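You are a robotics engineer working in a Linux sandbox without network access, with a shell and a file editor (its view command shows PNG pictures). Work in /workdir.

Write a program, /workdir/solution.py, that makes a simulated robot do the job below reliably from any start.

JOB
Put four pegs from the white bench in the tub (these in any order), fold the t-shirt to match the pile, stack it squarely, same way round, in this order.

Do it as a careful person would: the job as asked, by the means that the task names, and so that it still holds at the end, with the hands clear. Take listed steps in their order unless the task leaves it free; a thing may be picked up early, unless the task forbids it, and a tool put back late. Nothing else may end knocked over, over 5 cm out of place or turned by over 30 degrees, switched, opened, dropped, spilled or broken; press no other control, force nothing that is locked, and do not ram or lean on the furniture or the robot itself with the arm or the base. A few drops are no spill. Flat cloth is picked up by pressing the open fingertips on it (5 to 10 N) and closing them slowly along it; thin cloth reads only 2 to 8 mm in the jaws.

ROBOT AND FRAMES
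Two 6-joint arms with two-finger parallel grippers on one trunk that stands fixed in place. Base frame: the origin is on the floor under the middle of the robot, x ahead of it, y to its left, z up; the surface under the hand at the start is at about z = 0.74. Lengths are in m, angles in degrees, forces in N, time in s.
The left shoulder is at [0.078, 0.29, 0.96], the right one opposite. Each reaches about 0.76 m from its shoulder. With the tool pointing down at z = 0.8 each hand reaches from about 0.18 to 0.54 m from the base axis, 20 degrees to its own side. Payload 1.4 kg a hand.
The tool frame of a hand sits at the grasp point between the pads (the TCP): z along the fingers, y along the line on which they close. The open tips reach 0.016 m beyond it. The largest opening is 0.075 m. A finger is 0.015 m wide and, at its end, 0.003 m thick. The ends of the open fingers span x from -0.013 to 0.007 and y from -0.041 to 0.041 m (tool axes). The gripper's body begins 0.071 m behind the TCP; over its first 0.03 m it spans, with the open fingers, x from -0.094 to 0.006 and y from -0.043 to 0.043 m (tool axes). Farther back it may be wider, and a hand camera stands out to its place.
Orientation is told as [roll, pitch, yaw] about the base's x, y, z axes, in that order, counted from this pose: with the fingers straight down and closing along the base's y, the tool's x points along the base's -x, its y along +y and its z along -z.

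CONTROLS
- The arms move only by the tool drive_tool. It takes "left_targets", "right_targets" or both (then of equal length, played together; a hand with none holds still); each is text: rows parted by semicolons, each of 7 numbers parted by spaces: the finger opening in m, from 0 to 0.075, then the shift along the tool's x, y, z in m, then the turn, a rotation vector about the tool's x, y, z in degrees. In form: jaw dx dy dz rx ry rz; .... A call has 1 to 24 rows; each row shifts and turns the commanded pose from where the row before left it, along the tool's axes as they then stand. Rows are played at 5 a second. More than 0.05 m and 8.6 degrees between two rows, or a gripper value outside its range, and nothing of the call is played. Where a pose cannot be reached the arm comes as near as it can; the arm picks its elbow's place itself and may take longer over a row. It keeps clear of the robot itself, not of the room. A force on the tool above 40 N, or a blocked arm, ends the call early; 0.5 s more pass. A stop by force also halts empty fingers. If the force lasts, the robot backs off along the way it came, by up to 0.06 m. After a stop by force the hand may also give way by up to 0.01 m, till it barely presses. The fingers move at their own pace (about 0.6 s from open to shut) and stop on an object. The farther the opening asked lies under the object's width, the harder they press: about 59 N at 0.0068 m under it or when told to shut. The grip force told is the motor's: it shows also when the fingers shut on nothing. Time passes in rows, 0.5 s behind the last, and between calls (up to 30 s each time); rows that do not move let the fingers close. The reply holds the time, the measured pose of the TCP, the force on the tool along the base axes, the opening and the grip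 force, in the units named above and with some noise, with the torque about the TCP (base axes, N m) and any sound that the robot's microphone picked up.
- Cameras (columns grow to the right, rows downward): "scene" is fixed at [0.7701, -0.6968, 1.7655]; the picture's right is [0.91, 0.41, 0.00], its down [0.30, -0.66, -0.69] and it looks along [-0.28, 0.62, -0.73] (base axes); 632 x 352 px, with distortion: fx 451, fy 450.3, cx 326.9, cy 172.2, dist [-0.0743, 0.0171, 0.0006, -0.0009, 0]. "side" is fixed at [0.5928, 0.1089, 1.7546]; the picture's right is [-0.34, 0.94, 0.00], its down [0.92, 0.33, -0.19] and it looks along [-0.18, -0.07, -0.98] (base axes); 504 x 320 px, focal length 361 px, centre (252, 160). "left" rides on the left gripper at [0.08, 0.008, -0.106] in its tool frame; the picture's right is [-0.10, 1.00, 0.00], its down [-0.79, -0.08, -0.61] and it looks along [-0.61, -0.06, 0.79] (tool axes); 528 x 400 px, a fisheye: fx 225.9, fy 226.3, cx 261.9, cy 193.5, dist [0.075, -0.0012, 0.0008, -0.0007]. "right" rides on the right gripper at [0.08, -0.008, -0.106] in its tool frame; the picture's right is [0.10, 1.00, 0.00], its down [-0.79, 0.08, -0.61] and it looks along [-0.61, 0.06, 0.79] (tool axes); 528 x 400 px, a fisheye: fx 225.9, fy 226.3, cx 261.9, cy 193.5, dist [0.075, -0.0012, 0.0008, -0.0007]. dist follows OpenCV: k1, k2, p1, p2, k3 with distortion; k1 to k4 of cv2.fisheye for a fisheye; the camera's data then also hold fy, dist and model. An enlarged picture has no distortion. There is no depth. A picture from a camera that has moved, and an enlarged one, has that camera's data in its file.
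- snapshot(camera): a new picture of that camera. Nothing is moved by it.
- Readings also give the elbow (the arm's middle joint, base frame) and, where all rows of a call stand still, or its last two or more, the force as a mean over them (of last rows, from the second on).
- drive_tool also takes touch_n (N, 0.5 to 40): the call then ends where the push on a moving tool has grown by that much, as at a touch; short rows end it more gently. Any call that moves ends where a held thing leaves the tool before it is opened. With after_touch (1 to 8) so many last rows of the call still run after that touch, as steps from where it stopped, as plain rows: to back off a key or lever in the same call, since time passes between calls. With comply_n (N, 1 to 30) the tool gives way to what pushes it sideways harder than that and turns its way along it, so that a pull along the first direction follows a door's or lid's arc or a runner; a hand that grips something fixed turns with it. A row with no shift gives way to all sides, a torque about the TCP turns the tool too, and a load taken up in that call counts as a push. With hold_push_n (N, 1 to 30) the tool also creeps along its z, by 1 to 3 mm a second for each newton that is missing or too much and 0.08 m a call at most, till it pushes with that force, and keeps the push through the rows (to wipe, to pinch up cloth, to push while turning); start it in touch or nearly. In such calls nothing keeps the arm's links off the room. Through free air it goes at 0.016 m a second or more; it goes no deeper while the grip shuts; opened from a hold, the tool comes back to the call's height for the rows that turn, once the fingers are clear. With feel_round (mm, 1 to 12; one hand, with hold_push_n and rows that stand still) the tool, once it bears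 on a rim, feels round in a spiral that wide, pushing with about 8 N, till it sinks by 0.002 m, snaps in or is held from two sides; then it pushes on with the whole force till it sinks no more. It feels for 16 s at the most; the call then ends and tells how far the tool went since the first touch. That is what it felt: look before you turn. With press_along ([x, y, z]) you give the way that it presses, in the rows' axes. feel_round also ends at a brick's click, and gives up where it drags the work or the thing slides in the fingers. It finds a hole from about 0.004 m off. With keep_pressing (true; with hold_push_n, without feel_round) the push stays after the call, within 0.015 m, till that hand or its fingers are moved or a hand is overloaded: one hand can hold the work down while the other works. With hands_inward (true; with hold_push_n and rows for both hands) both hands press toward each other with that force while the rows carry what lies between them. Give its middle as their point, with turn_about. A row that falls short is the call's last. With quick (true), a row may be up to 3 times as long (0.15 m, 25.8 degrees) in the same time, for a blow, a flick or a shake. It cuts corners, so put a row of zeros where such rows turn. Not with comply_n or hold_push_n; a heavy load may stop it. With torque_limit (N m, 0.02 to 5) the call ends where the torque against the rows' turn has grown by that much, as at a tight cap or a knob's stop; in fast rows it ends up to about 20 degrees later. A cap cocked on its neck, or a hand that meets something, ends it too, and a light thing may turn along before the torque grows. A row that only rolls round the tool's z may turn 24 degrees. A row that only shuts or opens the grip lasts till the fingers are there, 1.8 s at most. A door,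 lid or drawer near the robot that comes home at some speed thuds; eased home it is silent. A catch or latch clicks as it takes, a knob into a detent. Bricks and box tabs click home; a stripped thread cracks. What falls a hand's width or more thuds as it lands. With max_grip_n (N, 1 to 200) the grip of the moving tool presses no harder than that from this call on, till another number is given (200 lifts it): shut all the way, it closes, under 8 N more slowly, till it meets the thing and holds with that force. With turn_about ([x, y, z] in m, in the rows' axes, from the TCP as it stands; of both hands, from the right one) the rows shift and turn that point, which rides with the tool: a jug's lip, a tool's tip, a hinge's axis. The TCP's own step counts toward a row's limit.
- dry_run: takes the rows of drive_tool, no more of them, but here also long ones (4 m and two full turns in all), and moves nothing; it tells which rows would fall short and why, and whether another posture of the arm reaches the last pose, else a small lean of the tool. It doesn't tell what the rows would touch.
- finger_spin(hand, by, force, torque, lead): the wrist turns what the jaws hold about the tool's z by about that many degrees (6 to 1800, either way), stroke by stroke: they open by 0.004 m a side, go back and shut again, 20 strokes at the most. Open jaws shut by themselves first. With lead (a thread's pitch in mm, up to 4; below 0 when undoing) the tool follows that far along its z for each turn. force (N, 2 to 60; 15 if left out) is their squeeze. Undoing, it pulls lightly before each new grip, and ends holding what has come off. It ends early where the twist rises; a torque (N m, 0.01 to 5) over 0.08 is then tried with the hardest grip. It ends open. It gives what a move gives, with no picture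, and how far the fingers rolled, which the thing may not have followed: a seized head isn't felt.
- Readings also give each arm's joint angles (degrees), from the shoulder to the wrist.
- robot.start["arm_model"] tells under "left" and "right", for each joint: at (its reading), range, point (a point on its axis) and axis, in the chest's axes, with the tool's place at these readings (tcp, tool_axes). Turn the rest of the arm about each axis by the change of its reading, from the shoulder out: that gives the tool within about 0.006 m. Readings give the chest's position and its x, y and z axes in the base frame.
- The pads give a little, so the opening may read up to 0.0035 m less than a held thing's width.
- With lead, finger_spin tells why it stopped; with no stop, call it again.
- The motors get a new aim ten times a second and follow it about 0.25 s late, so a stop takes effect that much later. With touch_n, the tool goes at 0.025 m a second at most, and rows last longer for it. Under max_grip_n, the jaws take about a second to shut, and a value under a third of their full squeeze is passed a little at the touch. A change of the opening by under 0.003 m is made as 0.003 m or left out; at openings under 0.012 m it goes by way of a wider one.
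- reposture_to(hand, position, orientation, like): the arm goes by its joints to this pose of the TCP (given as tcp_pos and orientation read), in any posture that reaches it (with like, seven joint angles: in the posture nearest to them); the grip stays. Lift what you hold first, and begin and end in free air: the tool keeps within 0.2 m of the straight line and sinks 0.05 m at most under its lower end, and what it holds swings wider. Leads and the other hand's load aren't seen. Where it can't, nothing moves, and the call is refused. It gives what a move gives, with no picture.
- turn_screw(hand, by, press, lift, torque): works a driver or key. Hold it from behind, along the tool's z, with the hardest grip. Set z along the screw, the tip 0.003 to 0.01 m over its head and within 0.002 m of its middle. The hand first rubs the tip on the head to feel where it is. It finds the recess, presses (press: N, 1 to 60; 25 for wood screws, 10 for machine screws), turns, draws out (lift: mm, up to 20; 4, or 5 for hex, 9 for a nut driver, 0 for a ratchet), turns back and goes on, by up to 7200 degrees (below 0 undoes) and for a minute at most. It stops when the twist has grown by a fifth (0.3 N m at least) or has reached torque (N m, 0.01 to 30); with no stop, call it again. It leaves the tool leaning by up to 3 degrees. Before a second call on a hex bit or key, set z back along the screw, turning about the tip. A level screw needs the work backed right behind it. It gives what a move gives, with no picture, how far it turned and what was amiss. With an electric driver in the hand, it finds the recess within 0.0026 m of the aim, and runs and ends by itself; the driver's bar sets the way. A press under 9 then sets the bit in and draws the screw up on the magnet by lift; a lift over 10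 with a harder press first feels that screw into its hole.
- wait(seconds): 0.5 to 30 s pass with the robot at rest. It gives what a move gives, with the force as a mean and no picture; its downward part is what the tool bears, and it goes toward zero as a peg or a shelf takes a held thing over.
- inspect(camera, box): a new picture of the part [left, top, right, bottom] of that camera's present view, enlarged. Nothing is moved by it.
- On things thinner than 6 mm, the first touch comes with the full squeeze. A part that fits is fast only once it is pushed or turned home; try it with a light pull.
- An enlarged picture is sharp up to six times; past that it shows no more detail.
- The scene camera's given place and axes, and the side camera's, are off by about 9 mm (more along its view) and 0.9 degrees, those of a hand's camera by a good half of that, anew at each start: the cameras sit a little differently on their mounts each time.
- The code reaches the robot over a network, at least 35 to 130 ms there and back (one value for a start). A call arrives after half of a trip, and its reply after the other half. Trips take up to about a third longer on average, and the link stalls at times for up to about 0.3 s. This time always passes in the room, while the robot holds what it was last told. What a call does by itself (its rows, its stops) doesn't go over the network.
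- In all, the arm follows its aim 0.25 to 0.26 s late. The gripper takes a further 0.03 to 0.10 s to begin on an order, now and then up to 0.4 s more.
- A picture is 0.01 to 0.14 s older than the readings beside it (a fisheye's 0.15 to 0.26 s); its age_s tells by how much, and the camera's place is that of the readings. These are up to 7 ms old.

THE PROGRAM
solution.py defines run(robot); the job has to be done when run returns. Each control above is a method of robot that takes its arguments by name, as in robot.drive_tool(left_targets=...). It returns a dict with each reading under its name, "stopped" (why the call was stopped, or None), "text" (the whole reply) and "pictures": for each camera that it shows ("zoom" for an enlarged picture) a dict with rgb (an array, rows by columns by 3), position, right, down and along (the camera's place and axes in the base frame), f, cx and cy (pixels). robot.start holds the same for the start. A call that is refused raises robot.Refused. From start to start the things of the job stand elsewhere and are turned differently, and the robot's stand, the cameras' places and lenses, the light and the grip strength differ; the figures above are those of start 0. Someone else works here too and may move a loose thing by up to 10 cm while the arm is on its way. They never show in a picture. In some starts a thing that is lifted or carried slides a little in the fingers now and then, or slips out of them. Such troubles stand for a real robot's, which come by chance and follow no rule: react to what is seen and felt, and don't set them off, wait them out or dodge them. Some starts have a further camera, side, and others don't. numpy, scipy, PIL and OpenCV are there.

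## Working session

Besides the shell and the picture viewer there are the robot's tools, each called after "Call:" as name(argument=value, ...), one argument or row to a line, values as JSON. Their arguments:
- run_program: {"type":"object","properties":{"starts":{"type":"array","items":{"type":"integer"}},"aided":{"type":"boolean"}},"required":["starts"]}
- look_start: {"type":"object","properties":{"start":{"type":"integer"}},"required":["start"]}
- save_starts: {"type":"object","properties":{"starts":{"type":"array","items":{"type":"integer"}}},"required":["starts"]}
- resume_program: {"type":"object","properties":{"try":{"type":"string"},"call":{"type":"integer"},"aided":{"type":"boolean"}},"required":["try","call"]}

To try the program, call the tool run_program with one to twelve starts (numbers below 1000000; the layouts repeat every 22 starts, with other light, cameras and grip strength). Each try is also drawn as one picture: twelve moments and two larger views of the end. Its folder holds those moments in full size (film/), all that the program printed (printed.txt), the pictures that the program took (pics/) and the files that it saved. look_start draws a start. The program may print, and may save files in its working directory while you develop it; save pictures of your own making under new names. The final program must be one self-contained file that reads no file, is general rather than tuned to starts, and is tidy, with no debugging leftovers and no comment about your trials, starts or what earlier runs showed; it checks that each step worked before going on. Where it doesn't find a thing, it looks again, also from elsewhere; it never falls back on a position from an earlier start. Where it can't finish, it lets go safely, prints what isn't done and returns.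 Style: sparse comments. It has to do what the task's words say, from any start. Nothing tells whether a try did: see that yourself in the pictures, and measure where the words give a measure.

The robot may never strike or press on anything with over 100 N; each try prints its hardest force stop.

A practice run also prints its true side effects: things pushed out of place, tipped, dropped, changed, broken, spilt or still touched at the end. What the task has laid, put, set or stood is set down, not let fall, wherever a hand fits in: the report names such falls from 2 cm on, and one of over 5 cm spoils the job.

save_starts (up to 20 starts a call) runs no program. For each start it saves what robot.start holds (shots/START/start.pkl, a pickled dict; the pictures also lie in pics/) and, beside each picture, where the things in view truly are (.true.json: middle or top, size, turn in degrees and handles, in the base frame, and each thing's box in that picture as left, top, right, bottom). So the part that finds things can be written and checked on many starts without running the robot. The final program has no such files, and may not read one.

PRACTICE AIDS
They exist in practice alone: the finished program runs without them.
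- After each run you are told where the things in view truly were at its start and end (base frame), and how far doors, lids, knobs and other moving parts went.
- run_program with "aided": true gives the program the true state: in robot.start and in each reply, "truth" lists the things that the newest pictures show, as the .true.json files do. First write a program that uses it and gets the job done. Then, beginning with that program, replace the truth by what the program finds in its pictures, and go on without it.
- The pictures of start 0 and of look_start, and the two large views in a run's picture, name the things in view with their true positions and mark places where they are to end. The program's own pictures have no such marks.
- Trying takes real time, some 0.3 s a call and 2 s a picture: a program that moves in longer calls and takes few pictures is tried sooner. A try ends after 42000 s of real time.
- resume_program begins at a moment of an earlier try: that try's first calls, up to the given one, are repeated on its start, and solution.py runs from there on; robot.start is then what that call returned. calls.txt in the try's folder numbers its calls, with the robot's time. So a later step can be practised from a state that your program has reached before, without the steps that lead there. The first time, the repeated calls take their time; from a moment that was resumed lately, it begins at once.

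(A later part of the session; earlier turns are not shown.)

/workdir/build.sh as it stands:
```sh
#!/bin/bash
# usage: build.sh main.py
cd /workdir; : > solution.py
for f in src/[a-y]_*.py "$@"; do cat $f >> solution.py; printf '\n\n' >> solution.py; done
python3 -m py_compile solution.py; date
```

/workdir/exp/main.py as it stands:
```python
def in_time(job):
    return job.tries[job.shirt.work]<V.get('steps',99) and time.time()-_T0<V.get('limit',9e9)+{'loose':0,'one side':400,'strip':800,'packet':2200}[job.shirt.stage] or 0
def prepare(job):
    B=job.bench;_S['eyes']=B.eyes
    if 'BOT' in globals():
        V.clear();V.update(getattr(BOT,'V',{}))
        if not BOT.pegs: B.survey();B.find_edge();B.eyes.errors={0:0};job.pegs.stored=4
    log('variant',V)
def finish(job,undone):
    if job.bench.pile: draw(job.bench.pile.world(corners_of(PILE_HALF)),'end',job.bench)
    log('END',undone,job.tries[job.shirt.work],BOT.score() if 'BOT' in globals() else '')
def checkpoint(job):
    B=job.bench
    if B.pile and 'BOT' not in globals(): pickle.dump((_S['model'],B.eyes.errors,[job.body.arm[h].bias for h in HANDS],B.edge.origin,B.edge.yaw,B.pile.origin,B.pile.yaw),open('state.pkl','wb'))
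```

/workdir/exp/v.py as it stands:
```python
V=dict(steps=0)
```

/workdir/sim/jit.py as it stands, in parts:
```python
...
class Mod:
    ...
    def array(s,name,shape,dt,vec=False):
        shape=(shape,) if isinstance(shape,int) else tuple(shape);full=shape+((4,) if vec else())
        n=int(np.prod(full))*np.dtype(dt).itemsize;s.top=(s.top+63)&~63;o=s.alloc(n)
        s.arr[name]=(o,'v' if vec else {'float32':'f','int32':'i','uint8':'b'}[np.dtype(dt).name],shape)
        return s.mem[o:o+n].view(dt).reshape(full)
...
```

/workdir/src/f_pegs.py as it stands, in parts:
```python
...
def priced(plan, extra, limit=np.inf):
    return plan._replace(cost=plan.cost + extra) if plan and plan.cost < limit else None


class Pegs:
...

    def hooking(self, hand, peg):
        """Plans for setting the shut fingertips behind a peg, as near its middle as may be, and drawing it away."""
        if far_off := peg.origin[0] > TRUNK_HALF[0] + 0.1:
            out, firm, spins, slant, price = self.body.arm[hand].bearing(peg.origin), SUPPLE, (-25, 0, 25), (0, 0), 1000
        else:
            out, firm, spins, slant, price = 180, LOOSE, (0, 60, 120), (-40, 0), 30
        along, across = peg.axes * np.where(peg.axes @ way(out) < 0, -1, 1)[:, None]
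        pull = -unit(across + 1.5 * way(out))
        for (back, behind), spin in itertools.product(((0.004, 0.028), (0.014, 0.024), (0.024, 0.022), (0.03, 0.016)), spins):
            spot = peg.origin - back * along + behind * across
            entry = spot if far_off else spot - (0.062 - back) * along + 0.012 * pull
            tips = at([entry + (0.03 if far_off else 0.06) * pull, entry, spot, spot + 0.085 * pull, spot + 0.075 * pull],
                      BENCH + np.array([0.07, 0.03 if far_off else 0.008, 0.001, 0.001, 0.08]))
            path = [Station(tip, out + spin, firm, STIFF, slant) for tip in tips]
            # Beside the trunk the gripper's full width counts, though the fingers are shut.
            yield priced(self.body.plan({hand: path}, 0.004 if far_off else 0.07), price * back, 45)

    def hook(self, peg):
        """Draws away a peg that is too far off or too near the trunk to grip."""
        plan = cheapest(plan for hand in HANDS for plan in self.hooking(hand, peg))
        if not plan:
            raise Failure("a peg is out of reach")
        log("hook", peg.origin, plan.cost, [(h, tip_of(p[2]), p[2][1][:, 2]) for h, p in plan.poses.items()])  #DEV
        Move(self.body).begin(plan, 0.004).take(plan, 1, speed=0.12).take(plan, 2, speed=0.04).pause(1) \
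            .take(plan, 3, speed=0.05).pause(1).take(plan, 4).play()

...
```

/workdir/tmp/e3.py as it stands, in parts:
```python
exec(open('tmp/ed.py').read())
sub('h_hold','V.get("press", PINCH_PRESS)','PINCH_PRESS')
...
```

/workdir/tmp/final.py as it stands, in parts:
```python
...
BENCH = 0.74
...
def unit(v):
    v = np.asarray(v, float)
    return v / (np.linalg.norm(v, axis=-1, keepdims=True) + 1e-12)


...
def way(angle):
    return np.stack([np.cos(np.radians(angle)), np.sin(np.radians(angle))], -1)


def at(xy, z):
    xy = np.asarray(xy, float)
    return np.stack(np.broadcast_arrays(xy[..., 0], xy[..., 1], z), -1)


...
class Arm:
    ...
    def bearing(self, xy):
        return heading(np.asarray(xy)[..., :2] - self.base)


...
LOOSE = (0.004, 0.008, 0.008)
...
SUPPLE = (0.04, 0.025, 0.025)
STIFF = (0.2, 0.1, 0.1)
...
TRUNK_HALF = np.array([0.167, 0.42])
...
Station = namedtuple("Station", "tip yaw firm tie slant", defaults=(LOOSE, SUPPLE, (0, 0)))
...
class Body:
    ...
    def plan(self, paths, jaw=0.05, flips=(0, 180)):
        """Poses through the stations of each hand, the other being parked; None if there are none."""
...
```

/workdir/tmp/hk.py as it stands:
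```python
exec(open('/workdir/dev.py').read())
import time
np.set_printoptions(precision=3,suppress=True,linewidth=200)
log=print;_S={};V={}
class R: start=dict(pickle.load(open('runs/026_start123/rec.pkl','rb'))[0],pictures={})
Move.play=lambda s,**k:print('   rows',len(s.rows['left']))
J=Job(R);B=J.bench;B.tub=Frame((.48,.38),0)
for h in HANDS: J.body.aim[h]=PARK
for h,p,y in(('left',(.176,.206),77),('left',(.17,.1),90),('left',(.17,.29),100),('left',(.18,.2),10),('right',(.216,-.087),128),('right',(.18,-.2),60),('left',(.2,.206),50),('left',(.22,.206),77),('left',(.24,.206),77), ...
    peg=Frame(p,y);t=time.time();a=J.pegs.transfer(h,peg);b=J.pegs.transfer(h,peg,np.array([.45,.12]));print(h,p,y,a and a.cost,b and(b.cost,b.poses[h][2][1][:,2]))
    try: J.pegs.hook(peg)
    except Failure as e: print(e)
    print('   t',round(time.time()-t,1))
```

```bash
cd /workdir && cp src/f_pegs.py old/f_pegs_038.py && python3 - <<'E'
exec(open('tmp/ed.py').read())
s=open('src/f_pegs.py').read()
a=s.index('    def hooking(');b=s.index('    def hook(self')
new='''    def hooking(self, hand, peg):
        """Plans for setting the shut fingertips behind a peg, or on its far edge, and drawing it away."""
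        if peg.origin[0] > TRUNK_HALF[0] + 0.1:
            out, firm, spins, slant, jaw = self.body.arm[hand].bearing(peg.origin), SUPPLE, (-25, 0, 25), (0, 0), 0.004
            spots = (0.004, 0.028), (0.014, 0.024), (0.024, 0.022), (0.03, 0.016)
        else:
            # Beside the trunk the gripper's full width counts, though the fingers are shut.
            out, firm, spins, slant, jaw = 180, LOOSE, (0, 60, 120), (-40, 0), 0.07
            spots = (0, 0.014), (0.012, 0.008), (0.022, 0.003)
        along, across = peg.axes * np.where(peg.axes @ way(out) < 0, -1, 1)[:, None]
        pull = -unit(across + 1.5 * way(out))
        for (back, behind), spin in itertools.product(spots, spins):
            spot = peg.origin - back * along + behind * across
            tips = at(spot + np.outer([0.04, 0, 0, 0.085, 0.075], pull), BENCH + np.array([0.07, 0.028, 0.001, 0.001, 0.08]))
            path = [Station(tip, out + spin, firm, STIFF, slant) for tip in tips]
            yield priced(self.body.plan({hand: path}, jaw), 1000 * back, 45)

'''
open('src/f_pegs.py','w').write(s[:a]+new+s[b:])
E
./build.sh exp/devlib.py exp/main.py exp/v.py; export OPENBLAS_NUM_THREADS=1; head -c 600 dev.py; python3 - < tmp/hk.py
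```

```text
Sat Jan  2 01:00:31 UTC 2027
import glob,pickle,json,sys,os
for _f in sorted(glob.glob('/workdir/src/[a-y]_*.py')): exec(compile(open(_f).read(),_f,'exec'))
from mont import mont
np.set_printoptions(precision=4,suppress=True,linewidth=170)
def start(s): return pickle.load(open(f'/workdir/shots/{s}/start.pkl','rb'))
def truth(s):
    T={}
    for f in glob.glob(f'/workdir/shots/{s}/pics/*.true.json'):
        for t in json.load(open(f))['things']:
            t.pop('box',None); T[json.dumps(t)]=t
    return list(T.values())
def load(png,name=None):
    d=json.load(open(png[:-4]+'.json'));d['rgb']=cv2.imread(png)[...,::-1]
left (0.176, 0.206) 77 None (np.float64(14.961196985710009), array([-0.419, -0.338, -0.842]))
hook [0.176 0.206] 0.05887770484707697 [('left', array([0.162, 0.209, 0.741]), array([-0.473,  0.039, -0.88 ]))]
   rows 30
   t 0.3
left (0.17, 0.1) 90 None None
hook [0.17 0.1 ] 0.11376532840491682 [('left', array([0.156, 0.1  , 0.741]), array([-0.496, -0.044, -0.867]))]
   rows 30
   t 0.3
left (0.17, 0.29) 100 None None
hook [0.17 0.29] 0.09075730263152927 [('left', array([0.156, 0.288, 0.741]), array([-0.494, -0.001, -0.87 ]))]
   rows 30
   t 0.3
left (0.18, 0.2) 10 None (np.float64(1.7258041421942685), array([-0.137, -0.037, -0.99 ]))
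hook [0.18 0.2 ] 0.06262373172438832 [('left', array([0.178, 0.214, 0.741]), array([-0.583, -0.212, -0.784]))]
   rows 30
   t 0.2
right (0.216, -0.087) 128 None (np.float64(1.2112143807652749), array([-0.208,  0.326, -0.922]))
hook [ 0.216 -0.087] 0.00947502182654585 [('right', array([ 0.205, -0.096,  0.741]), array([-0.584, -0.032, -0.811]))]
   rows 29
   t 0.3
right (0.18, -0.2) 60 None None
hook [ 0.18 -0.2 ] 0.05177093963185042 [('right', array([ 0.168, -0.193,  0.741]), array([-0.47 ,  0.023, -0.882]))]
   rows 30
   t 0.3
left (0.2, 0.206) 50 2.3353517604764433 (np.float64(0.3316096723797916), array([-0.167, -0.176, -0.97 ]))
hook [0.2   0.206] 0.010154918633655646 [('left', array([0.189, 0.215, 0.741]), array([-0.6  ,  0.116, -0.791]))]
   rows 29
   t 0.3
left (0.22, 0.206) 77 0.6223884354737809 (np.float64(0.5052103276806483), array([-0.05 , -0.107, -0.993]))
hook [0.22  0.206] 0.010357327702065992 [('left', array([0.206, 0.209, 0.741]), array([-0.586,  0.089, -0.806]))]
   rows 29
   t 0.3
left (0.24, 0.206) 77 0.06624506078851866 (np.float64(0.0017339872358159108), array([-0.005, -0.014, -1.   ]))
hook [0.24  0.206] 0.010045478209539 [('left', array([0.226, 0.209, 0.741]), array([-0.566,  0.025, -0.824]))]
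   rows 28
   t 0.3
left (0.72, 0.2) 77 None (np.float64(23.322360756531005), array([ 0.629,  0.453, -0.631]))
hook [0.72 0.2 ] 11.47567033684769 [('left', array([0.746, 0.19 , 0.741]), array([ 0.748, -0.112, -0.654]))]
   rows 30
   t 0.3
```

Call:
run_program(
  starts=[299,321,343,365,35,13],
)

```text
start 299: the program ran to its end; ended at 209 s after 151 calls; force stops 0; side effects: none; picture: runs/039_start299/film.png
truly, at the start (base frame, m): peg middle [0.217, -0.088, 0.748], turned -52.0 degrees; peg tub top [0.477, 0.257, 0.744], turned 16.0 degrees; peg middle [0.431, 0.082, 0.748], turned -149.0 degrees; peg middle [0.177, 0.208, 0.748], turned 81.0 degrees; peg middle [0.694, 0.366, 0.748], turned 64.0 degrees; teal t-shirt middle [0.424, -0.174, 0.77], its own corners (two of the hem, then the upper outer ends) [[0.347, -0.154, 0.742], [0.413, -0.203, 0.745], [0.412, -0.26, 0.741], [0.369, -0.085, 0.741]], the middle of its top edge [0.523, -0.199, 0.749], 18% lying open; tub middle [0.477, 0.257, 0.765], turned 16.0 degrees
truly, at the end (base frame, m): peg middle [0.475, 0.264, 0.752], turned 17.0 degrees; peg tub top [0.476, 0.254, 0.744], turned 16.0 degrees; peg middle [0.47, 0.268, 0.768], turned 14.0 degrees; peg middle [0.483, 0.237, 0.752], turned -167.0 degrees; peg middle [0.477, 0.234, 0.768], turned 9.0 degrees; teal t-shirt middle [0.424, -0.174, 0.77], its own corners (two of the hem, then the upper outer ends) [[0.347, -0.154, 0.742], [0.413, -0.203, 0.745], [0.412, -0.26, 0.741], [0.369, -0.085, 0.741]], the middle of its top edge [0.523, -0.199, 0.749], 18% lying open
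Not done: the t-shirt is not neatly folded; the t-shirt does not lie squarely on the pile. Last trouble: a movement was stopped (out of reach).

start 321: the program ran to its end; ended at 176 s after 130 calls; force stops 0; side effects: none; picture: runs/039_start321/film.png
truly, at the start (base frame, m): peg middle [0.217, -0.088, 0.748], turned -52.0 degrees; peg tub top [0.477, 0.257, 0.744], turned 16.0 degrees; peg middle [0.431, 0.082, 0.748], turned -149.0 degrees; peg middle [0.177, 0.208, 0.748], turned 81.0 degrees; peg middle [0.694, 0.366, 0.748], turned 64.0 degrees; teal t-shirt middle [0.424, -0.174, 0.77], its own corners (two of the hem, then the upper outer ends) [[0.347, -0.154, 0.742], [0.413, -0.203, 0.745], [0.412, -0.26, 0.741], [0.369, -0.085, 0.741]], the middle of its top edge [0.523, -0.199, 0.749], 18% lying open; tub middle [0.477, 0.257, 0.765], turned 16.0 degrees
truly, at the end (base frame, m): peg middle [0.471, 0.265, 0.768], turned 19.0 degrees; peg tub top [0.477, 0.256, 0.744], turned 16.0 degrees; peg middle [0.474, 0.272, 0.752], turned -159.0 degrees; peg middle [0.473, 0.246, 0.752], turned 18.0 degrees; peg middle [0.482, 0.229, 0.751], turned 18.0 degrees; teal t-shirt middle [0.424, -0.174, 0.77], its own corners (two of the hem, then the upper outer ends) [[0.347, -0.154, 0.742], [0.413, -0.203, 0.745], [0.412, -0.26, 0.741], [0.369, -0.085, 0.741]], the middle of its top edge [0.523, -0.199, 0.749], 18% lying open
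Not done: the t-shirt is not neatly folded; the t-shirt does not lie squarely on the pile. Last trouble: it did not come out right.

start 343: the program ran to its end; ended at 175 s after 128 calls; force stops 0; side effects: none; picture: runs/039_start343/film.png
truly, at the start (base frame, m): peg middle [0.217, -0.088, 0.748], turned -52.0 degrees; peg tub top [0.477, 0.257, 0.744], turned 16.0 degrees; peg middle [0.431, 0.082, 0.748], turned -149.0 degrees; peg middle [0.177, 0.208, 0.748], turned 81.0 degrees; peg middle [0.694, 0.365, 0.748], turned 64.0 degrees; teal t-shirt middle [0.424, -0.174, 0.77], its own corners (two of the hem, then the upper outer ends) [[0.347, -0.154, 0.742], [0.413, -0.203, 0.745], [0.412, -0.26, 0.741], [0.369, -0.085, 0.741]], the middle of its top edge [0.523, -0.2, 0.749], 18% lying open; tub middle [0.477, 0.257, 0.765], turned 16.0 degrees
truly, at the end (base frame, m): peg middle [0.473, 0.258, 0.751], turned 26.0 degrees; peg tub top [0.478, 0.262, 0.744], turned 17.0 degrees; peg middle [0.47, 0.281, 0.752], turned -155.0 degrees; peg middle [0.481, 0.242, 0.752], turned 22.0 degrees; peg middle [0.478, 0.242, 0.768], turned 18.0 degrees; teal t-shirt middle [0.424, -0.174, 0.77], its own corners (two of the hem, then the upper outer ends) [[0.347, -0.154, 0.742], [0.413, -0.203, 0.745], [0.412, -0.26, 0.741], [0.369, -0.085, 0.741]], the middle of its top edge [0.523, -0.2, 0.749], 18% lying open
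Not done: the t-shirt is not neatly folded; the t-shirt does not lie squarely on the pile. Last trouble: it did not come out right.

start 365: the program ran to its end; ended at 178 s after 132 calls; force stops 0; side effects: none; picture: runs/039_start365/film.png
truly, at the start (base frame, m): peg middle [0.217, -0.088, 0.748], turned -52.0 degrees; peg tub top [0.477, 0.257, 0.744], turned 16.0 degrees; peg middle [0.431, 0.082, 0.748], turned -149.0 degrees; peg middle [0.177, 0.208, 0.748], turned 81.0 degrees; peg middle [0.694, 0.365, 0.748], turned 64.0 degrees; teal t-shirt middle [0.424, -0.174, 0.77], its own corners (two of the hem, then the upper outer ends) [[0.347, -0.154, 0.742], [0.413, -0.203, 0.745], [0.412, -0.26, 0.741], [0.369, -0.085, 0.741]], the middle of its top edge [0.523, -0.2, 0.749], 18% lying open; tub middle [0.477, 0.257, 0.765], turned 16.0 degrees
truly, at the end (base frame, m): peg middle [0.479, 0.276, 0.752], turned -156.0 degrees; peg tub top [0.479, 0.258, 0.744], turned 16.0 degrees; peg middle [0.478, 0.241, 0.752], turned 19.0 degrees; peg middle [0.476, 0.271, 0.768], turned 15.0 degrees; peg middle [0.484, 0.248, 0.768], turned -164.0 degrees; teal t-shirt middle [0.424, -0.174, 0.77], its own corners (two of the hem, then the upper outer ends) [[0.347, -0.154, 0.742], [0.413, -0.203, 0.745], [0.412, -0.26, 0.741], [0.369, -0.085, 0.741]], the middle of its top edge [0.523, -0.2, 0.749], 18% lying open
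Not done: the t-shirt is not neatly folded; the t-shirt does not lie squarely on the pile. Last trouble: it did not come out right.

start 35: the program ran to its end; ended at 193 s after 146 calls; force stops 0; side effects: none; picture: runs/039_start35/film.png
truly, at the start (base frame, m): peg middle [0.217, -0.088, 0.748], turned -52.0 degrees; peg tub top [0.477, 0.257, 0.744], turned 16.0 degrees; peg middle [0.431, 0.082, 0.748], turned -149.0 degrees; peg middle [0.177, 0.208, 0.748], turned 81.0 degrees; peg middle [0.694, 0.365, 0.748], turned 64.0 degrees; teal t-shirt middle [0.424, -0.174, 0.77], its own corners (two of the hem, then the upper outer ends) [[0.347, -0.154, 0.742], [0.413, -0.203, 0.745], [0.412, -0.26, 0.741], [0.369, -0.085, 0.741]], the middle of its top edge [0.523, -0.2, 0.749], 18% lying open; tub middle [0.477, 0.257, 0.765], turned 16.0 degrees
truly, at the end (base frame, m): peg middle [0.492, 0.228, 0.751], turned -158.0 degrees; peg tub top [0.478, 0.26, 0.744], turned 18.0 degrees; peg middle [0.475, 0.276, 0.751], turned -154.0 degrees; peg middle [0.479, 0.245, 0.752], turned 19.0 degrees; peg middle [0.475, 0.279, 0.766], turned 18.0 degrees; teal t-shirt middle [0.424, -0.174, 0.77], its own corners (two of the hem, then the upper outer ends) [[0.347, -0.154, 0.742], [0.413, -0.203, 0.745], [0.412, -0.26, 0.741], [0.369, -0.085, 0.741]], the middle of its top edge [0.523, -0.2, 0.749], 18% lying open
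Not done: the t-shirt is not neatly folded; the t-shirt does not lie squarely on the pile. Last trouble: a movement was stopped (out of reach).

start 13: the program ran to its end; ended at 172 s after 126 calls; force stops 0; side effects: none; picture: runs/039_start13/film.png
truly, at the start (base frame, m): peg middle [0.217, -0.088, 0.748], turned -52.0 degrees; peg tub top [0.477, 0.257, 0.744], turned 16.0 degrees; peg middle [0.431, 0.082, 0.748], turned -149.0 degrees; peg middle [0.177, 0.208, 0.748], turned 81.0 degrees; peg middle [0.694, 0.366, 0.748], turned 64.0 degrees; teal t-shirt middle [0.424, -0.174, 0.77], its own corners (two of the hem, then the upper outer ends) [[0.347, -0.154, 0.742], [0.413, -0.203, 0.745], [0.412, -0.26, 0.741], [0.369, -0.085, 0.741]], the middle of its top edge [0.523, -0.199, 0.749], 18% lying open; tub middle [0.477, 0.257, 0.765], turned 16.0 degrees
truly, at the end (base frame, m): peg middle [0.469, 0.26, 0.752], turned 19.0 degrees; peg tub top [0.482, 0.253, 0.744], turned 19.0 degrees; peg middle [0.49, 0.237, 0.768], turned 27.0 degrees; peg middle [0.478, 0.264, 0.768], turned 20.0 degrees; peg middle [0.492, 0.237, 0.752], turned -160.0 degrees; teal t-shirt middle [0.424, -0.174, 0.77], its own corners (two of the hem, then the upper outer ends) [[0.347, -0.154, 0.742], [0.413, -0.203, 0.745], [0.412, -0.26, 0.741], [0.369, -0.085, 0.741]], the middle of its top edge [0.523, -0.199, 0.749], 18% lying open
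Not done: the t-shirt is not neatly folded; the t-shirt does not lie squarely on the pile. Last trouble: it did not come out right.
```

```bash
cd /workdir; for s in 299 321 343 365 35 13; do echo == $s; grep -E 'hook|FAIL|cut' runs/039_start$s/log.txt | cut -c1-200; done
```

```text
== 299
[53 72s 91] FAIL the fingers missed the peg
[61 81s 102] hook [0.173 0.212] 0.0871 [['left', array([0.159, 0.214, 0.741]), array([-0.48 ,  0.037, -0.877])]]
[62 83s 103] cut [['left', array([ 21.397,  28.558, 132.179,  47.391,  81.275,  18.516]), array([-0.205,  0.548,  0.326, -1.174,  0.409,  1.399]), 24, [[2.1, 24.9, 119.7, 63.6, 74.1, 39.9], [11.4, 26.
[62 83s 103] FAIL a movement was stopped (out of reach)
[63 85s 105] cut [['left', array([ 21.776,  28.957, 131.806,  48.215,  81.215,  18.865]), array([-0.205,  0.548,  0.326, -1.174,  0.409,  1.399]), 7, [[21.4, 28.6, 132.2, 47.4, 81.3, 18.5], [21.4, 28.
[92 124s 148] hook [0.172 0.21 ] 0.3973 [['left', array([0.158, 0.213, 0.741]), array([-0.511,  0.054, -0.858])]]
[93 128s 151] cut [['left', array([ 22.449,  32.367, 129.543,  49.649,  81.029,  17.838]), array([-0.205,  0.548,  0.326, -1.174,  0.409,  1.399]), 15, [[25.4, -25.9, 71.0, 81.1, 71.2, 76.6], [24.5, -
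[93 128s 151] FAIL a movement was stopped (out of reach)
[94 130s 152] cut [['left', array([ 22.401,  32.404, 129.605,  49.577,  80.781,  17.874]), array([-0.205,  0.548,  0.326, -1.174,  0.409,  1.399]), 7, [[22.5, 32.4, 129.5, 49.6, 81.0, 17.8], [22.5, 32
[112 150s 176] hook [0.172 0.21 ] 1.005 [['left', array([0.158, 0.214, 0.741]), array([-0.526,  0.061, -0.849])]]
== 321
[77 98s 114] hook [0.177 0.207] 0.0656 [['left', array([0.163, 0.21 , 0.741]), array([-0.465,  0.039, -0.885])]]
== 343
[89 115s 145] hook [0.178 0.209] 0.0635 [['left', array([0.164, 0.212, 0.741]), array([-0.46 ,  0.037, -0.887])]]
== 365
== 35
[41 48s 64] cut [['left', array([ -6.469,  32.744, 140.773,  35.369,  72.007,  48.552]), array([ 0.026,  0.085,  0.328, -1.138,  0.609,  0.866]), 15, [[-2.6, 24.3, 119.5, 64.4, 70.8, 51.1], [-4.4, 24.
[41 48s 64] FAIL a movement was stopped (out of reach)
== 13
[61 77s 94] hook [0.177 0.206] 0.0652 [['left', array([0.163, 0.208, 0.741]), array([-0.464,  0.04 , -0.885])]]
```

```bash
cd /workdir && echo "V=dict(limit=11500)" > exp/v.py && ./build.sh exp/devlib.py exp/main.py exp/v.py && rm -rf old/src_040 && cp -r src old/src_040; df -h /workdir | tail -1
```

```text
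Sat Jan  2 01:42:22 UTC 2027
/dev/vda        252G  9.0G   73G  12% /
```

Call:
run_program(
  starts=[400,401,402,403,404,405,406,407,408,409,410,411],
)

```text
start 400: the program ran to its end; ended at 415 s after 273 calls; force stops 0; side effects: none; picture: runs/040_start400/film.png
truly, at the start (base frame, m): peg middle [0.682, -0.046, 0.748], turned -120.0 degrees; peg tub top [0.334, 0.187, 0.744], turned -70.0 degrees; peg middle [0.67, 0.292, 0.748], turned -97.0 degrees; peg middle [0.503, 0.284, 0.748], turned 172.0 degrees; peg middle [0.327, 0.325, 0.748], turned 85.0 degrees; teal t-shirt middle [0.495, -0.218, 0.77], its own corners (two of the hem, then the upper outer ends) [[0.416, -0.205, 0.742], [0.487, -0.248, 0.745], [0.491, -0.304, 0.741], [0.432, -0.134, 0.741]], the middle of its top edge [0.596, -0.234, 0.749], 18% lying open; tub middle [0.334, 0.187, 0.765], turned -70.0 degrees
truly, at the end (base frame, m): peg middle [0.316, 0.193, 0.752], turned -75.0 degrees; peg tub top [0.333, 0.194, 0.744], turned -71.0 degrees; peg middle [0.313, 0.195, 0.768], turned -71.0 degrees; peg middle [0.318, 0.188, 0.784], turned 108.0 degrees; peg middle [0.335, 0.19, 0.751], turned 105.0 degrees; teal t-shirt middle [0.52, -0.536, 0.793], its own corners (two of the hem, then the upper outer ends) [[0.603, -0.503, 0.787], [0.612, -0.577, 0.791], [0.53, -0.526, 0.792], [0.565, -0.577, 0.798]], the middle of its top edge [0.646, -0.559, 0.783], 28% lying open
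The job is done.

start 401: the program ran to its end; ended at 414 s after 258 calls; force stops 0; side effects: none; picture: runs/040_start401/film.png
truly, at the start (base frame, m): peg middle [0.22, 0.295, 0.748], turned 170.0 degrees; peg tub top [0.354, 0.179, 0.744], turned 111.0 degrees; peg middle [0.492, 0.023, 0.748], turned 175.0 degrees; peg middle [0.627, 0.074, 0.748], turned -61.0 degrees; peg middle [0.709, -0.144, 0.748], turned -122.0 degrees; teal t-shirt middle [0.353, -0.231, 0.77], its own corners (two of the hem, then the upper outer ends) [[0.272, -0.234, 0.742], [0.35, -0.262, 0.745], [0.365, -0.317, 0.741], [0.274, -0.162, 0.741]], the middle of its top edge [0.454, -0.227, 0.749], 17% lying open; tub middle [0.354, 0.179, 0.765], turned 111.0 degrees
truly, at the end (base frame, m): peg middle [0.395, 0.184, 0.752], turned 113.0 degrees; peg tub top [0.356, 0.175, 0.744], turned 112.0 degrees; peg middle [0.357, 0.181, 0.752], turned -62.0 degrees; peg middle [0.392, 0.185, 0.768], turned 111.0 degrees; peg middle [0.359, 0.177, 0.768], turned -64.0 degrees; teal t-shirt middle [0.388, -0.606, 0.793], its own corners (two of the hem, then the upper outer ends) [[0.454, -0.551, 0.788], [0.492, -0.623, 0.792], [0.389, -0.62, 0.786], [0.435, -0.611, 0.802]], the middle of its top edge [0.51, -0.586, 0.786], 29% lying open
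The job is done.

start 402: the program ran to its end; ended at 345 s after 212 calls; force stops 0; side effects: none; picture: runs/040_start402/film.png
truly, at the start (base frame, m): peg middle [0.34, 0.488, 0.748], turned -94.0 degrees; peg tub top [0.555, 0.429, 0.744], turned -36.0 degrees; peg middle [0.735, 0.136, 0.748], turned -51.0 degrees; peg middle [0.404, 0.333, 0.748], turned -45.0 degrees; peg middle [0.524, 0.102, 0.748], turned 93.0 degrees; teal t-shirt middle [0.483, -0.054, 0.77], its own corners (two of the hem, then the upper outer ends) [[0.404, -0.041, 0.742], [0.475, -0.084, 0.745], [0.479, -0.14, 0.741], [0.42, 0.03, 0.741]], the middle of its top edge [0.584, -0.07, 0.749], 18% lying open; tub middle [0.555, 0.429, 0.765], turned -36.0 degrees
truly, at the end (base frame, m): peg middle [0.568, 0.428, 0.752], turned 129.0 degrees; peg tub top [0.555, 0.429, 0.744], turned -36.0 degrees; peg middle [0.547, 0.409, 0.752], turned 150.0 degrees; peg middle [0.562, 0.435, 0.768], turned -36.0 degrees; peg middle [0.545, 0.417, 0.768], turned -36.0 degrees; teal t-shirt middle [0.448, -0.45, 0.794], its own corners (two of the hem, then the upper outer ends) [[0.532, -0.39, 0.788], [0.555, -0.487, 0.793], [0.441, -0.441, 0.787], [0.487, -0.432, 0.799]], the middle of its top edge [0.566, -0.447, 0.788], 29% lying open
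The job is done.

start 403: the program ran to its end; ended at 393 s after 254 calls; force stops 0; side effects: none; picture: runs/040_start403/film.png
truly, at the start (base frame, m): peg middle [0.218, 0.11, 0.748], turned -68.0 degrees; peg tub top [0.673, 0.189, 0.744], turned -60.0 degrees; peg middle [0.217, -0.155, 0.748], turned 90.0 degrees; peg middle [0.301, 0.161, 0.748], turned 115.0 degrees; peg middle [0.296, -0.003, 0.748], turned -146.0 degrees; teal t-shirt middle [0.432, -0.172, 0.77], its own corners (two of the hem, then the upper outer ends) [[0.353, -0.185, 0.742], [0.433, -0.203, 0.745], [0.456, -0.255, 0.741], [0.345, -0.113, 0.741]], the middle of its top edge [0.532, -0.155, 0.749], 18% lying open
truly, at the end (base frame, m): peg middle [0.677, 0.198, 0.768], turned 110.0 degrees; peg tub top [0.663, 0.188, 0.744], turned -61.0 degrees; peg middle [0.643, 0.181, 0.752], turned 119.0 degrees; peg middle [0.665, 0.185, 0.751], turned 115.0 degrees; teal t-shirt middle [0.392, -0.562, 0.793], its own corners (two of the hem, then the upper outer ends) [[0.512, -0.539, 0.784], [0.474, -0.667, 0.791], [0.371, -0.556, 0.787], [0.453, -0.557, 0.794]], the middle of its top edge [0.493, -0.625, 0.793], 28% lying open
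The job is done.

start 404: the program ran to its end; ended at 466 s after 283 calls; force stops 0; side effects: none; picture: runs/040_start404/film.png
truly, at the start (base frame, m): peg middle [0.559, -0.026, 0.748], turned 112.0 degrees; peg tub top [0.648, 0.148, 0.744], turned 43.0 degrees; peg middle [0.484, 0.315, 0.748], turned 109.0 degrees; peg middle [0.33, 0.358, 0.748], turned 61.0 degrees; peg middle [0.457, 0.124, 0.748], turned -149.0 degrees; teal t-shirt middle [0.424, -0.178, 0.77], its own corners (two of the hem, then the upper outer ends) [[0.348, -0.206, 0.742], [0.431, -0.208, 0.745], [0.463, -0.255, 0.741], [0.327, -0.137, 0.741]], the middle of its top edge [0.519, -0.142, 0.749], 18% lying open; tub middle [0.648, 0.148, 0.765], turned 43.0 degrees
truly, at the end (base frame, m): peg middle [0.64, 0.148, 0.752], turned 30.0 degrees; peg tub top [0.651, 0.136, 0.744], turned 30.0 degrees; peg middle [0.662, 0.124, 0.752], turned -154.0 degrees; peg middle [0.643, 0.17, 0.752], turned -149.0 degrees; peg middle [0.664, 0.124, 0.768], turned -153.0 degrees; teal t-shirt middle [0.391, -0.616, 0.793], its own corners (two of the hem, then the upper outer ends) [[0.513, -0.63, 0.785], [0.462, -0.733, 0.789], [0.394, -0.595, 0.786], [0.414, -0.648, 0.798]], the middle of its top edge [0.48, -0.682, 0.788], 28% lying open
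The job is done.

start 405: the program ran to its end; ended at 399 s after 255 calls; force stops 0; side effects: none; picture: runs/040_start405/film.png
truly, at the start (base frame, m): peg middle [0.319, 0.027, 0.748], turned -26.0 degrees; peg tub top [0.686, -0.059, 0.744], turned -85.0 degrees; peg middle [0.398, 0.214, 0.748], turned -154.0 degrees; peg middle [0.445, 0.13, 0.748], turned -151.0 degrees; peg middle [0.576, 0.186, 0.748], turned -78.0 degrees; teal t-shirt middle [0.46, -0.12, 0.77], its own corners (two of the hem, then the upper outer ends) [[0.383, -0.142, 0.742], [0.465, -0.15, 0.745], [0.493, -0.2, 0.741], [0.367, -0.071, 0.741]], the middle of its top edge [0.558, -0.091, 0.749], 17% lying open
truly, at the end (base frame, m): peg middle [0.699, -0.048, 0.752], turned -95.0 degrees; peg tub top [0.69, -0.055, 0.744], turned -86.0 degrees; peg middle [0.671, -0.063, 0.752], turned 96.0 degrees; peg middle [0.703, -0.056, 0.768], turned 97.0 degrees; peg middle [0.676, -0.057, 0.768], turned 113.0 degrees; teal t-shirt middle [0.492, -0.605, 0.794], its own corners (two of the hem, then the upper outer ends) [[0.581, -0.549, 0.788], [0.586, -0.658, 0.791], [0.51, -0.561, 0.786], [0.531, -0.617, 0.794]], the middle of its top edge [0.614, -0.601, 0.784], 27% lying open
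The job is done.

start 406: the program ran to its end; ended at 856 s after 497 calls; force stops 0; side effects: none; picture: runs/040_start406/film.png
truly, at the start (base frame, m): peg middle [0.477, 0.222, 0.748], turned 11.0 degrees; peg tub top [0.41, 0.351, 0.744], turned -150.0 degrees; peg middle [0.573, 0.183, 0.748], turned -109.0 degrees; peg middle [0.485, 0.025, 0.748], turned -48.0 degrees; peg middle [0.683, 0.162, 0.748], turned 150.0 degrees; teal t-shirt middle [0.347, -0.211, 0.77], its own corners (two of the hem, then the upper outer ends) [[0.271, -0.238, 0.742], [0.353, -0.241, 0.745], [0.385, -0.289, 0.741], [0.251, -0.168, 0.741]], the middle of its top edge [0.442, -0.176, 0.749], 17% lying open; tub middle [0.41, 0.351, 0.765], turned -150.0 degrees
truly, at the end (base frame, m): peg middle [0.409, 0.357, 0.752], turned -150.0 degrees; peg tub top [0.412, 0.345, 0.744], turned -152.0 degrees; peg middle [0.424, 0.331, 0.752], turned 31.0 degrees; peg middle [0.408, 0.358, 0.768], turned 27.0 degrees; peg middle [0.42, 0.325, 0.768], turned 30.0 degrees; teal t-shirt middle [0.495, -0.553, 0.793], its own corners (two of the hem, then the upper outer ends) [[0.539, -0.447, 0.787], [0.634, -0.567, 0.786], [0.498, -0.556, 0.786], [0.535, -0.574, 0.796]], the middle of its top edge [0.608, -0.522, 0.798], 29% lying open
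The job is done.

start 407: the program ran to its end; ended at 456 s after 273 calls; force stops 0; side effects: none; picture: runs/040_start407/film.png
truly, at the start (base frame, m): peg middle [0.244, 0.296, 0.748], turned 150.0 degrees; peg tub top [0.685, 0.222, 0.744], turned 113.0 degrees; peg middle [0.375, 0.005, 0.748], turned 139.0 degrees; peg middle [0.563, 0.009, 0.748], turned 5.0 degrees; peg middle [0.373, 0.093, 0.748], turned -137.0 degrees; teal t-shirt middle [0.349, -0.216, 0.77], its own corners (two of the hem, then the upper outer ends) [[0.269, -0.226, 0.742], [0.349, -0.247, 0.745], [0.37, -0.3, 0.741], [0.264, -0.154, 0.741]], the middle of its top edge [0.45, -0.202, 0.749], 18% lying open; tub middle [0.685, 0.222, 0.765], turned 113.0 degrees
truly, at the end (base frame, m): peg middle [0.698, 0.222, 0.752], turned 111.0 degrees; peg tub top [0.687, 0.224, 0.744], turned 112.0 degrees; peg middle [0.668, 0.223, 0.752], turned -69.0 degrees; peg middle [0.699, 0.226, 0.768], turned 110.0 degrees; peg middle [0.654, 0.201, 0.751], turned 111.0 degrees; teal t-shirt middle [0.477, -0.629, 0.794], its own corners (two of the hem, then the upper outer ends) [[0.568, -0.594, 0.787], [0.55, -0.693, 0.802], [0.498, -0.621, 0.786], [0.516, -0.664, 0.803]], the middle of its top edge [0.594, -0.659, 0.785], 28% lying open
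The job is done.

start 408: the program ran to its end; ended at 402 s after 248 calls; force stops 0; side effects: none; picture: runs/040_start408/film.png
truly, at the start (base frame, m): peg middle [0.451, 0.417, 0.748], turned 14.0 degrees; peg tub top [0.674, 0.404, 0.744], turned -63.0 degrees; peg middle [0.368, -0.01, 0.748], turned -106.0 degrees; peg middle [0.518, 0.046, 0.748], turned 26.0 degrees; peg middle [0.46, 0.266, 0.748], turned 150.0 degrees; teal t-shirt middle [0.558, -0.203, 0.77], its own corners (two of the hem, then the upper outer ends) [[0.486, -0.237, 0.742], [0.568, -0.232, 0.745], [0.604, -0.276, 0.741], [0.458, -0.17, 0.741]], the middle of its top edge [0.65, -0.158, 0.749], 18% lying open
truly, at the end (base frame, m): peg middle [0.654, 0.398, 0.752], turned -66.0 degrees; peg tub top [0.666, 0.402, 0.744], turned -65.0 degrees; peg middle [0.685, 0.412, 0.752], turned -69.0 degrees; peg middle [0.66, 0.392, 0.768], turned 108.0 degrees; peg middle [0.686, 0.406, 0.768], turned -79.0 degrees; teal t-shirt middle [0.509, -0.428, 0.794], its own corners (two of the hem, then the upper outer ends) [[0.624, -0.445, 0.787], [0.589, -0.503, 0.798], [0.516, -0.405, 0.787], [0.524, -0.474, 0.799]], the middle of its top edge [0.6, -0.49, 0.795], 27% lying open
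The job is done.

start 409: the program ran to its end; ended at 518 s after 320 calls; force stops 0; side effects: none; picture: runs/040_start409/film.png
truly, at the start (base frame, m): peg middle [0.217, -0.088, 0.748], turned -52.0 degrees; peg tub top [0.477, 0.257, 0.744], turned 16.0 degrees; peg middle [0.431, 0.082, 0.748], turned -149.0 degrees; peg middle [0.177, 0.208, 0.748], turned 81.0 degrees; peg middle [0.694, 0.366, 0.748], turned 64.0 degrees; teal t-shirt middle [0.424, -0.174, 0.77], its own corners (two of the hem, then the upper outer ends) [[0.347, -0.154, 0.742], [0.413, -0.203, 0.745], [0.412, -0.26, 0.741], [0.369, -0.085, 0.741]], the middle of its top edge [0.523, -0.199, 0.749], 18% lying open; tub middle [0.477, 0.257, 0.765], turned 16.0 degrees
truly, at the end (base frame, m): peg middle [0.478, 0.237, 0.752], turned 20.0 degrees; peg tub top [0.475, 0.254, 0.744], turned 18.0 degrees; peg middle [0.468, 0.268, 0.752], turned 16.0 degrees; peg middle [0.471, 0.267, 0.768], turned -166.0 degrees; peg middle [0.48, 0.239, 0.768], turned 21.0 degrees; teal t-shirt middle [0.451, -0.529, 0.793], its own corners (two of the hem, then the upper outer ends) [[0.543, -0.54, 0.787], [0.54, -0.62, 0.791], [0.453, -0.517, 0.786], [0.461, -0.576, 0.798]], the middle of its top edge [0.55, -0.58, 0.789], 29% lying open
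The job is done.

start 410: the program ran to its end; ended at 373 s after 231 calls; force stops 0; side effects: none; picture: runs/040_start410/film.png
truly, at the start (base frame, m): peg middle [0.448, 0.075, 0.748], turned 168.0 degrees; peg tub top [0.644, -0.01, 0.744], turned 59.0 degrees; peg middle [0.385, 0.321, 0.748], turned 37.0 degrees; peg middle [0.732, 0.386, 0.748], turned 105.0 degrees; peg middle [0.264, 0.263, 0.748], turned 12.0 degrees; teal t-shirt middle [0.352, -0.22, 0.77], its own corners (two of the hem, then the upper outer ends) [[0.271, -0.214, 0.742], [0.346, -0.25, 0.745], [0.356, -0.306, 0.741], [0.28, -0.142, 0.741]], the middle of its top edge [0.453, -0.225, 0.749], 18% lying open; tub middle [0.644, -0.01, 0.765], turned 59.0 degrees
truly, at the end (base frame, m): peg middle [0.64, 0.006, 0.752], turned -120.0 degrees; peg tub top [0.651, -0.004, 0.744], turned 60.0 degrees; peg middle [0.661, -0.017, 0.752], turned 58.0 degrees; peg middle [0.637, 0.007, 0.768], turned -121.0 degrees; peg middle [0.659, -0.012, 0.768], turned 64.0 degrees; teal t-shirt middle [0.498, -0.634, 0.794], its own corners (two of the hem, then the upper outer ends) [[0.605, -0.603, 0.791], [0.584, -0.701, 0.794], [0.48, -0.655, 0.786], [0.556, -0.646, 0.793]], the middle of its top edge [0.602, -0.686, 0.787], 29% lying open
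The job is done.

start 411: the program ran to its end; ended at 380 s after 238 calls; force stops 0; side effects: none; picture: runs/040_start411/film.png
truly, at the start (base frame, m): peg middle [0.565, 0.294, 0.748], turned 170.0 degrees; peg tub top [0.761, 0.068, 0.744], turned -17.0 degrees; peg middle [0.361, 0.047, 0.748], turned 40.0 degrees; peg middle [0.551, 0.066, 0.748], turned 102.0 degrees; peg middle [0.455, 0.336, 0.748], turned 171.0 degrees; teal t-shirt middle [0.501, -0.102, 0.77], its own corners (two of the hem, then the upper outer ends) [[0.428, -0.136, 0.742], [0.511, -0.132, 0.745], [0.546, -0.176, 0.741], [0.402, -0.069, 0.741]], the middle of its top edge [0.593, -0.059, 0.749], 18% lying open
truly, at the end (base frame, m): peg middle [0.765, 0.093, 0.752], turned 158.0 degrees; peg tub top [0.765, 0.078, 0.744], turned -18.0 degrees; peg middle [0.757, 0.063, 0.752], turned 164.0 degrees; peg middle [0.769, 0.091, 0.768], turned 164.0 degrees; peg middle [0.756, 0.061, 0.768], turned 160.0 degrees; teal t-shirt middle [0.593, -0.506, 0.794], its own corners (two of the hem, then the upper outer ends) [[0.697, -0.515, 0.787], [0.675, -0.599, 0.803], [0.571, -0.478, 0.786], [0.624, -0.54, 0.795]], the middle of its top edge [0.698, -0.558, 0.789], 26% lying open
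The job is done.
```

```bash
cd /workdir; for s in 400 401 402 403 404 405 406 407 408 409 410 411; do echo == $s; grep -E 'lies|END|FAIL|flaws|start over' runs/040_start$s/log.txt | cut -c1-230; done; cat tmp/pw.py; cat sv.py
```

```text
== 400
[95 126s 166] FAIL the peg did not get down to its place
[122 164s 213] FAIL the peg did not get down to its place
[248 372s 2324] flaws [0.128 0.108] [0.722 0.064 0.231 0.33  0.404] 0.1193
[258 396s 2722] lies 1 [ 0.004 -0.006] -2.8462 -2.5008 off 0.0116 [-0.127 -0.115] [0.137 0.112] pile moved [-0.    -0.001] -0.0694 rough 0.0397
[273 415s 2745] END  9 
== 401
[233 375s 2817] flaws [0.128 0.109] [0.685 0.248 0.264 0.37  0.098] 0.1252
[243 395s 3096] lies 1 [-0.008  0.004] 1.6197 1.5407 off 0.0113 [-0.136 -0.109] [0.125 0.118] pile moved [0. 0.] 0.0 rough 0.053
[258 414s 3120] END  8 
== 402
[198 323s 2741] flaws [0.122 0.108] [0.087 0.108 0.276 0.462 0.122] 0.0407
[207 341s 3005] lies 1 [ 0.002 -0.009] -3.2841 -3.6923 off 0.0159 [-0.124 -0.122] [0.126 0.109] pile moved [ 0.001 -0.   ] -0.086 rough 0.0387
[212 344s 3010] END  9 
== 403
[220 336s 2424] flaws [0.114 0.109] [0.722 0.187 0.274 0.422 0.53 ] 0.0612
[230 356s 2703] lies 1 [0.002 0.006] -3.92 -5.804 off 0.0143 [-0.113 -0.107] [0.136 0.13 ] pile moved [ 0.003 -0.   ] -0.0746 rough 0.0442
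[239 372s 2902] lies 1 [0.    0.002] -2.1272 -4.8656 off 0.0069 [-0.113 -0.11 ] [0.135 0.125] pile moved [0.005 0.002] 0.3129 rough 0.0487
[254 392s 2928] END  9 
== 404
[134 185s 482] FAIL a movement was stopped (stopped in row 3 (right hand): the held thing left the tool; the commanded pose is now the measured one)
[258 423s 3529] flaws [0.118 0.108] [0.281 0.078 0.348 0.257 0.589] 0.0455
[268 444s 3814] lies 1 [0.009 0.001] -0.1436 -2.2414 off 0.0094 [-0.117 -0.107] [0.134 0.122] pile moved [0.003 0.001] -0.1318 rough 0.0453
[283 465s 3842] END  12 
== 405
[99 136s 249] FAIL the fingers did not get hold of the cloth
[215 334s 3170] flaws [0.119 0.103] [0.168 0.406 0.16  0.271 0.038] 0.1044
[225 353s 3404] lies 1 [ 0.018 -0.014] -9.5436 -10.0796 off 0.0373 [-0.118 -0.125] [0.147 0.107] pile moved [-0.001 -0.003] -0.1405 rough 0.0384
[234 374s 3694] lies 1 [ 0.006 -0.01 ] -0.7784 0.1785 off 0.0112 [-0.119 -0.116] [0.127 0.106] pile moved [-0.    -0.002] -0.188 rough 0.0375
[241 379s 3702] FAIL the tub has moved
[255 399s 3726] END  11 
== 406
[464 804s 7000] flaws [0.123 0.115] [0.231 0.782 0.446 0.457 0.473] 0.1254
[473 822s 7145] lies 1 [ 0.01  -0.009] -10.951 -11.9477 off 0.0333 [-0.117 -0.127] [0.148 0.131] pile moved [ 0. -0.] -0.0378 rough 0.0456
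[482 838s 7274] lies 1 [ 0.005 -0.007] -4.0203 -3.9989 off 0.0157 [-0.119 -0.124] [0.134 0.119] pile moved [ 0.002 -0.001] -0.1008 rough 0.0467
[497 855s 7295] END  32 
== 407
[239 397s 3576] flaws [0.124 0.106] [0.313 0.108 0.179 0.228 0.195] 0.1485
[249 418s 3820] lies 1 [ 0.019 -0.015] -10.0003 -10.2381 off 0.0395 [-0.121 -0.131] [0.153 0.113] pile moved [-0.001 -0.003] -0.3377 rough 0.0431
[258 435s 3976] lies 1 [ 0.009 -0.011] -2.5458 -1.5922 off 0.016 [-0.121 -0.125] [0.138 0.106] pile moved [-0.    -0.001] -0.0736 rough 0.0413
[273 455s 4001] END  13 
== 408
[223 364s 3354] flaws [0.116 0.106] [0.458 0.104 0.175 0.306 0.244] 0.0398
[233 383s 3602] lies 1 [ 0.002 -0.004] -2.5111 -2.5222 off 0.0093 [-0.12  -0.111] [0.124 0.109] pile moved [0. 0.] 0.0 rough 0.0362
[248 401s 3624] END  11 
== 409
[92 118s 152] FAIL a movement was stopped (out of reach)
[295 480s 4034] flaws [0.119 0.11 ] [0.169 0.272 0.404 0.393 0.529] 0.0491
[305 500s 4244] lies 1 [ 0.    -0.004] 0.2309 -0.5459 off 0.0049 [-0.119 -0.117] [0.129 0.115] pile moved [0. 0.] 0.0 rough 0.044
[320 518s 4268] END  16 
== 410
[116 169s 373] FAIL a movement was stopped (stopped in row 7 (right hand): the held thing left the tool; the commanded pose is now the measured one)
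[206 330s 2669] flaws [0.123 0.112] [0.192 0.462 0.176 0.313 0.027] 0.1121
[216 351s 2966] lies 1 [ 0.004 -0.003] 1.4594 1.0093 off 0.0067 [-0.117 -0.119] [0.135 0.123] pile moved [ 0.003 -0.   ] 0.1103 rough 0.0453
[231 372s 2994] END  9 
== 411
[204 325s 2454] flaws [0.116 0.105] [0.475 0.204 0.216 0.32  0.15 ] 0.0917
[214 344s 2736] lies 1 [ 0.015 -0.014] -9.6579 -11.7798 off 0.0352 [-0.118 -0.118] [0.145 0.107] pile moved [-0.    -0.005] -0.4475 rough 0.0434
[223 359s 2933] lies 1 [ 0.003 -0.01 ] -0.2505 -0.5196 off 0.0109 [-0.118 -0.114] [0.134 0.109] pile moved [-0.002 -0.006] -0.1759 rough 0.0404
[238 380s 2961] END  9 
exec(open('/workdir/show.py').read().split("if __name__")[0])
ims=[];L=[];R=.0016
def framed(v,f,z):
    X,Y=np.meshgrid(np.arange(.22,-.22,-R),np.arange(.21,-.21,-R),indexing='ij');p=v.project(at(f.world(np.dstack([X,Y])),z)).astype(np.float32)
    im=cv2.remap(v.rgb,p,None,cv2.INTER_CUBIC).astype(np.float32);im=cv2.GaussianBlur(im,(0,0),.7);im=im+1.3*(im-cv2.GaussianBlur(im,(0,0),5));g=np.median(im[(abs(X)<.1)&(abs(Y)<.1)][:,1])
    im=np.clip(im*165/g,0,255).astype(np.uint8)[...,::-1].copy()
    cv2.polylines(im,[np.int32(([.22,.21]-corners_of(PILE_HALF))[:,::-1]/R)],True,(255,0,0))
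    return im
for d in DIRS:
    S=steps(d);name=d.split('start')[-1];k=0;f0=None
    for i,s in enumerate(S):
        if s['label']=='packet':
            f0=f0 or Frame(*s['pile']);k=0;ims.append(framed(s['sights'][-2],f0,.775));L.append(name+' pile %d'%s['t'])
        if s['label']=='lies':
            k+=1
            if k<=N: ims.append(framed(s['sights'][-1],f0,.785));L.append(name+' lies %d'%k)
mont(ims,6,'/workdir/v/a.png',L)
# sv.py <dirs>: overhead views of the stacking
exec(open('/workdir/show.py').read().split("if __name__")[0])
K=dict(cols=4,res=.0008,only=None);K.update({a.split('=')[0]:eval(a.split('=')[1]) for a in sys.argv[1:] if '=' in a});ims=[];L=[];n=int(.36/K['res'])-1
for d in [a for a in sys.argv[1:] if '=' not in a]:
    for s in steps(d):
        if s['label'] not in(K['only'] or('tow','lies')): continue
        views=[(s['sights'][-1],s['pile'][0],.795)] if s['label']=='lies' else [(s['sights'][-2],s['pile'][0],.771),(s['sights'][-1],s['lines'][-1 if s['label']=='packet' else -2].mean(0),.752)] if len(s['sights'])>5 else []
        for v,c,z in views: ims.append(top(dict(s,sights=[v]),(c[0]-.18,c[0]+.18,c[1]-.18,c[1]+.18),K['res'],z,v.name)[:n,:n]);L.append(d.split('start')[-1]+' '+s['label'])
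mont(ims,K['cols'],'/workdir/v/a.png',L)
```

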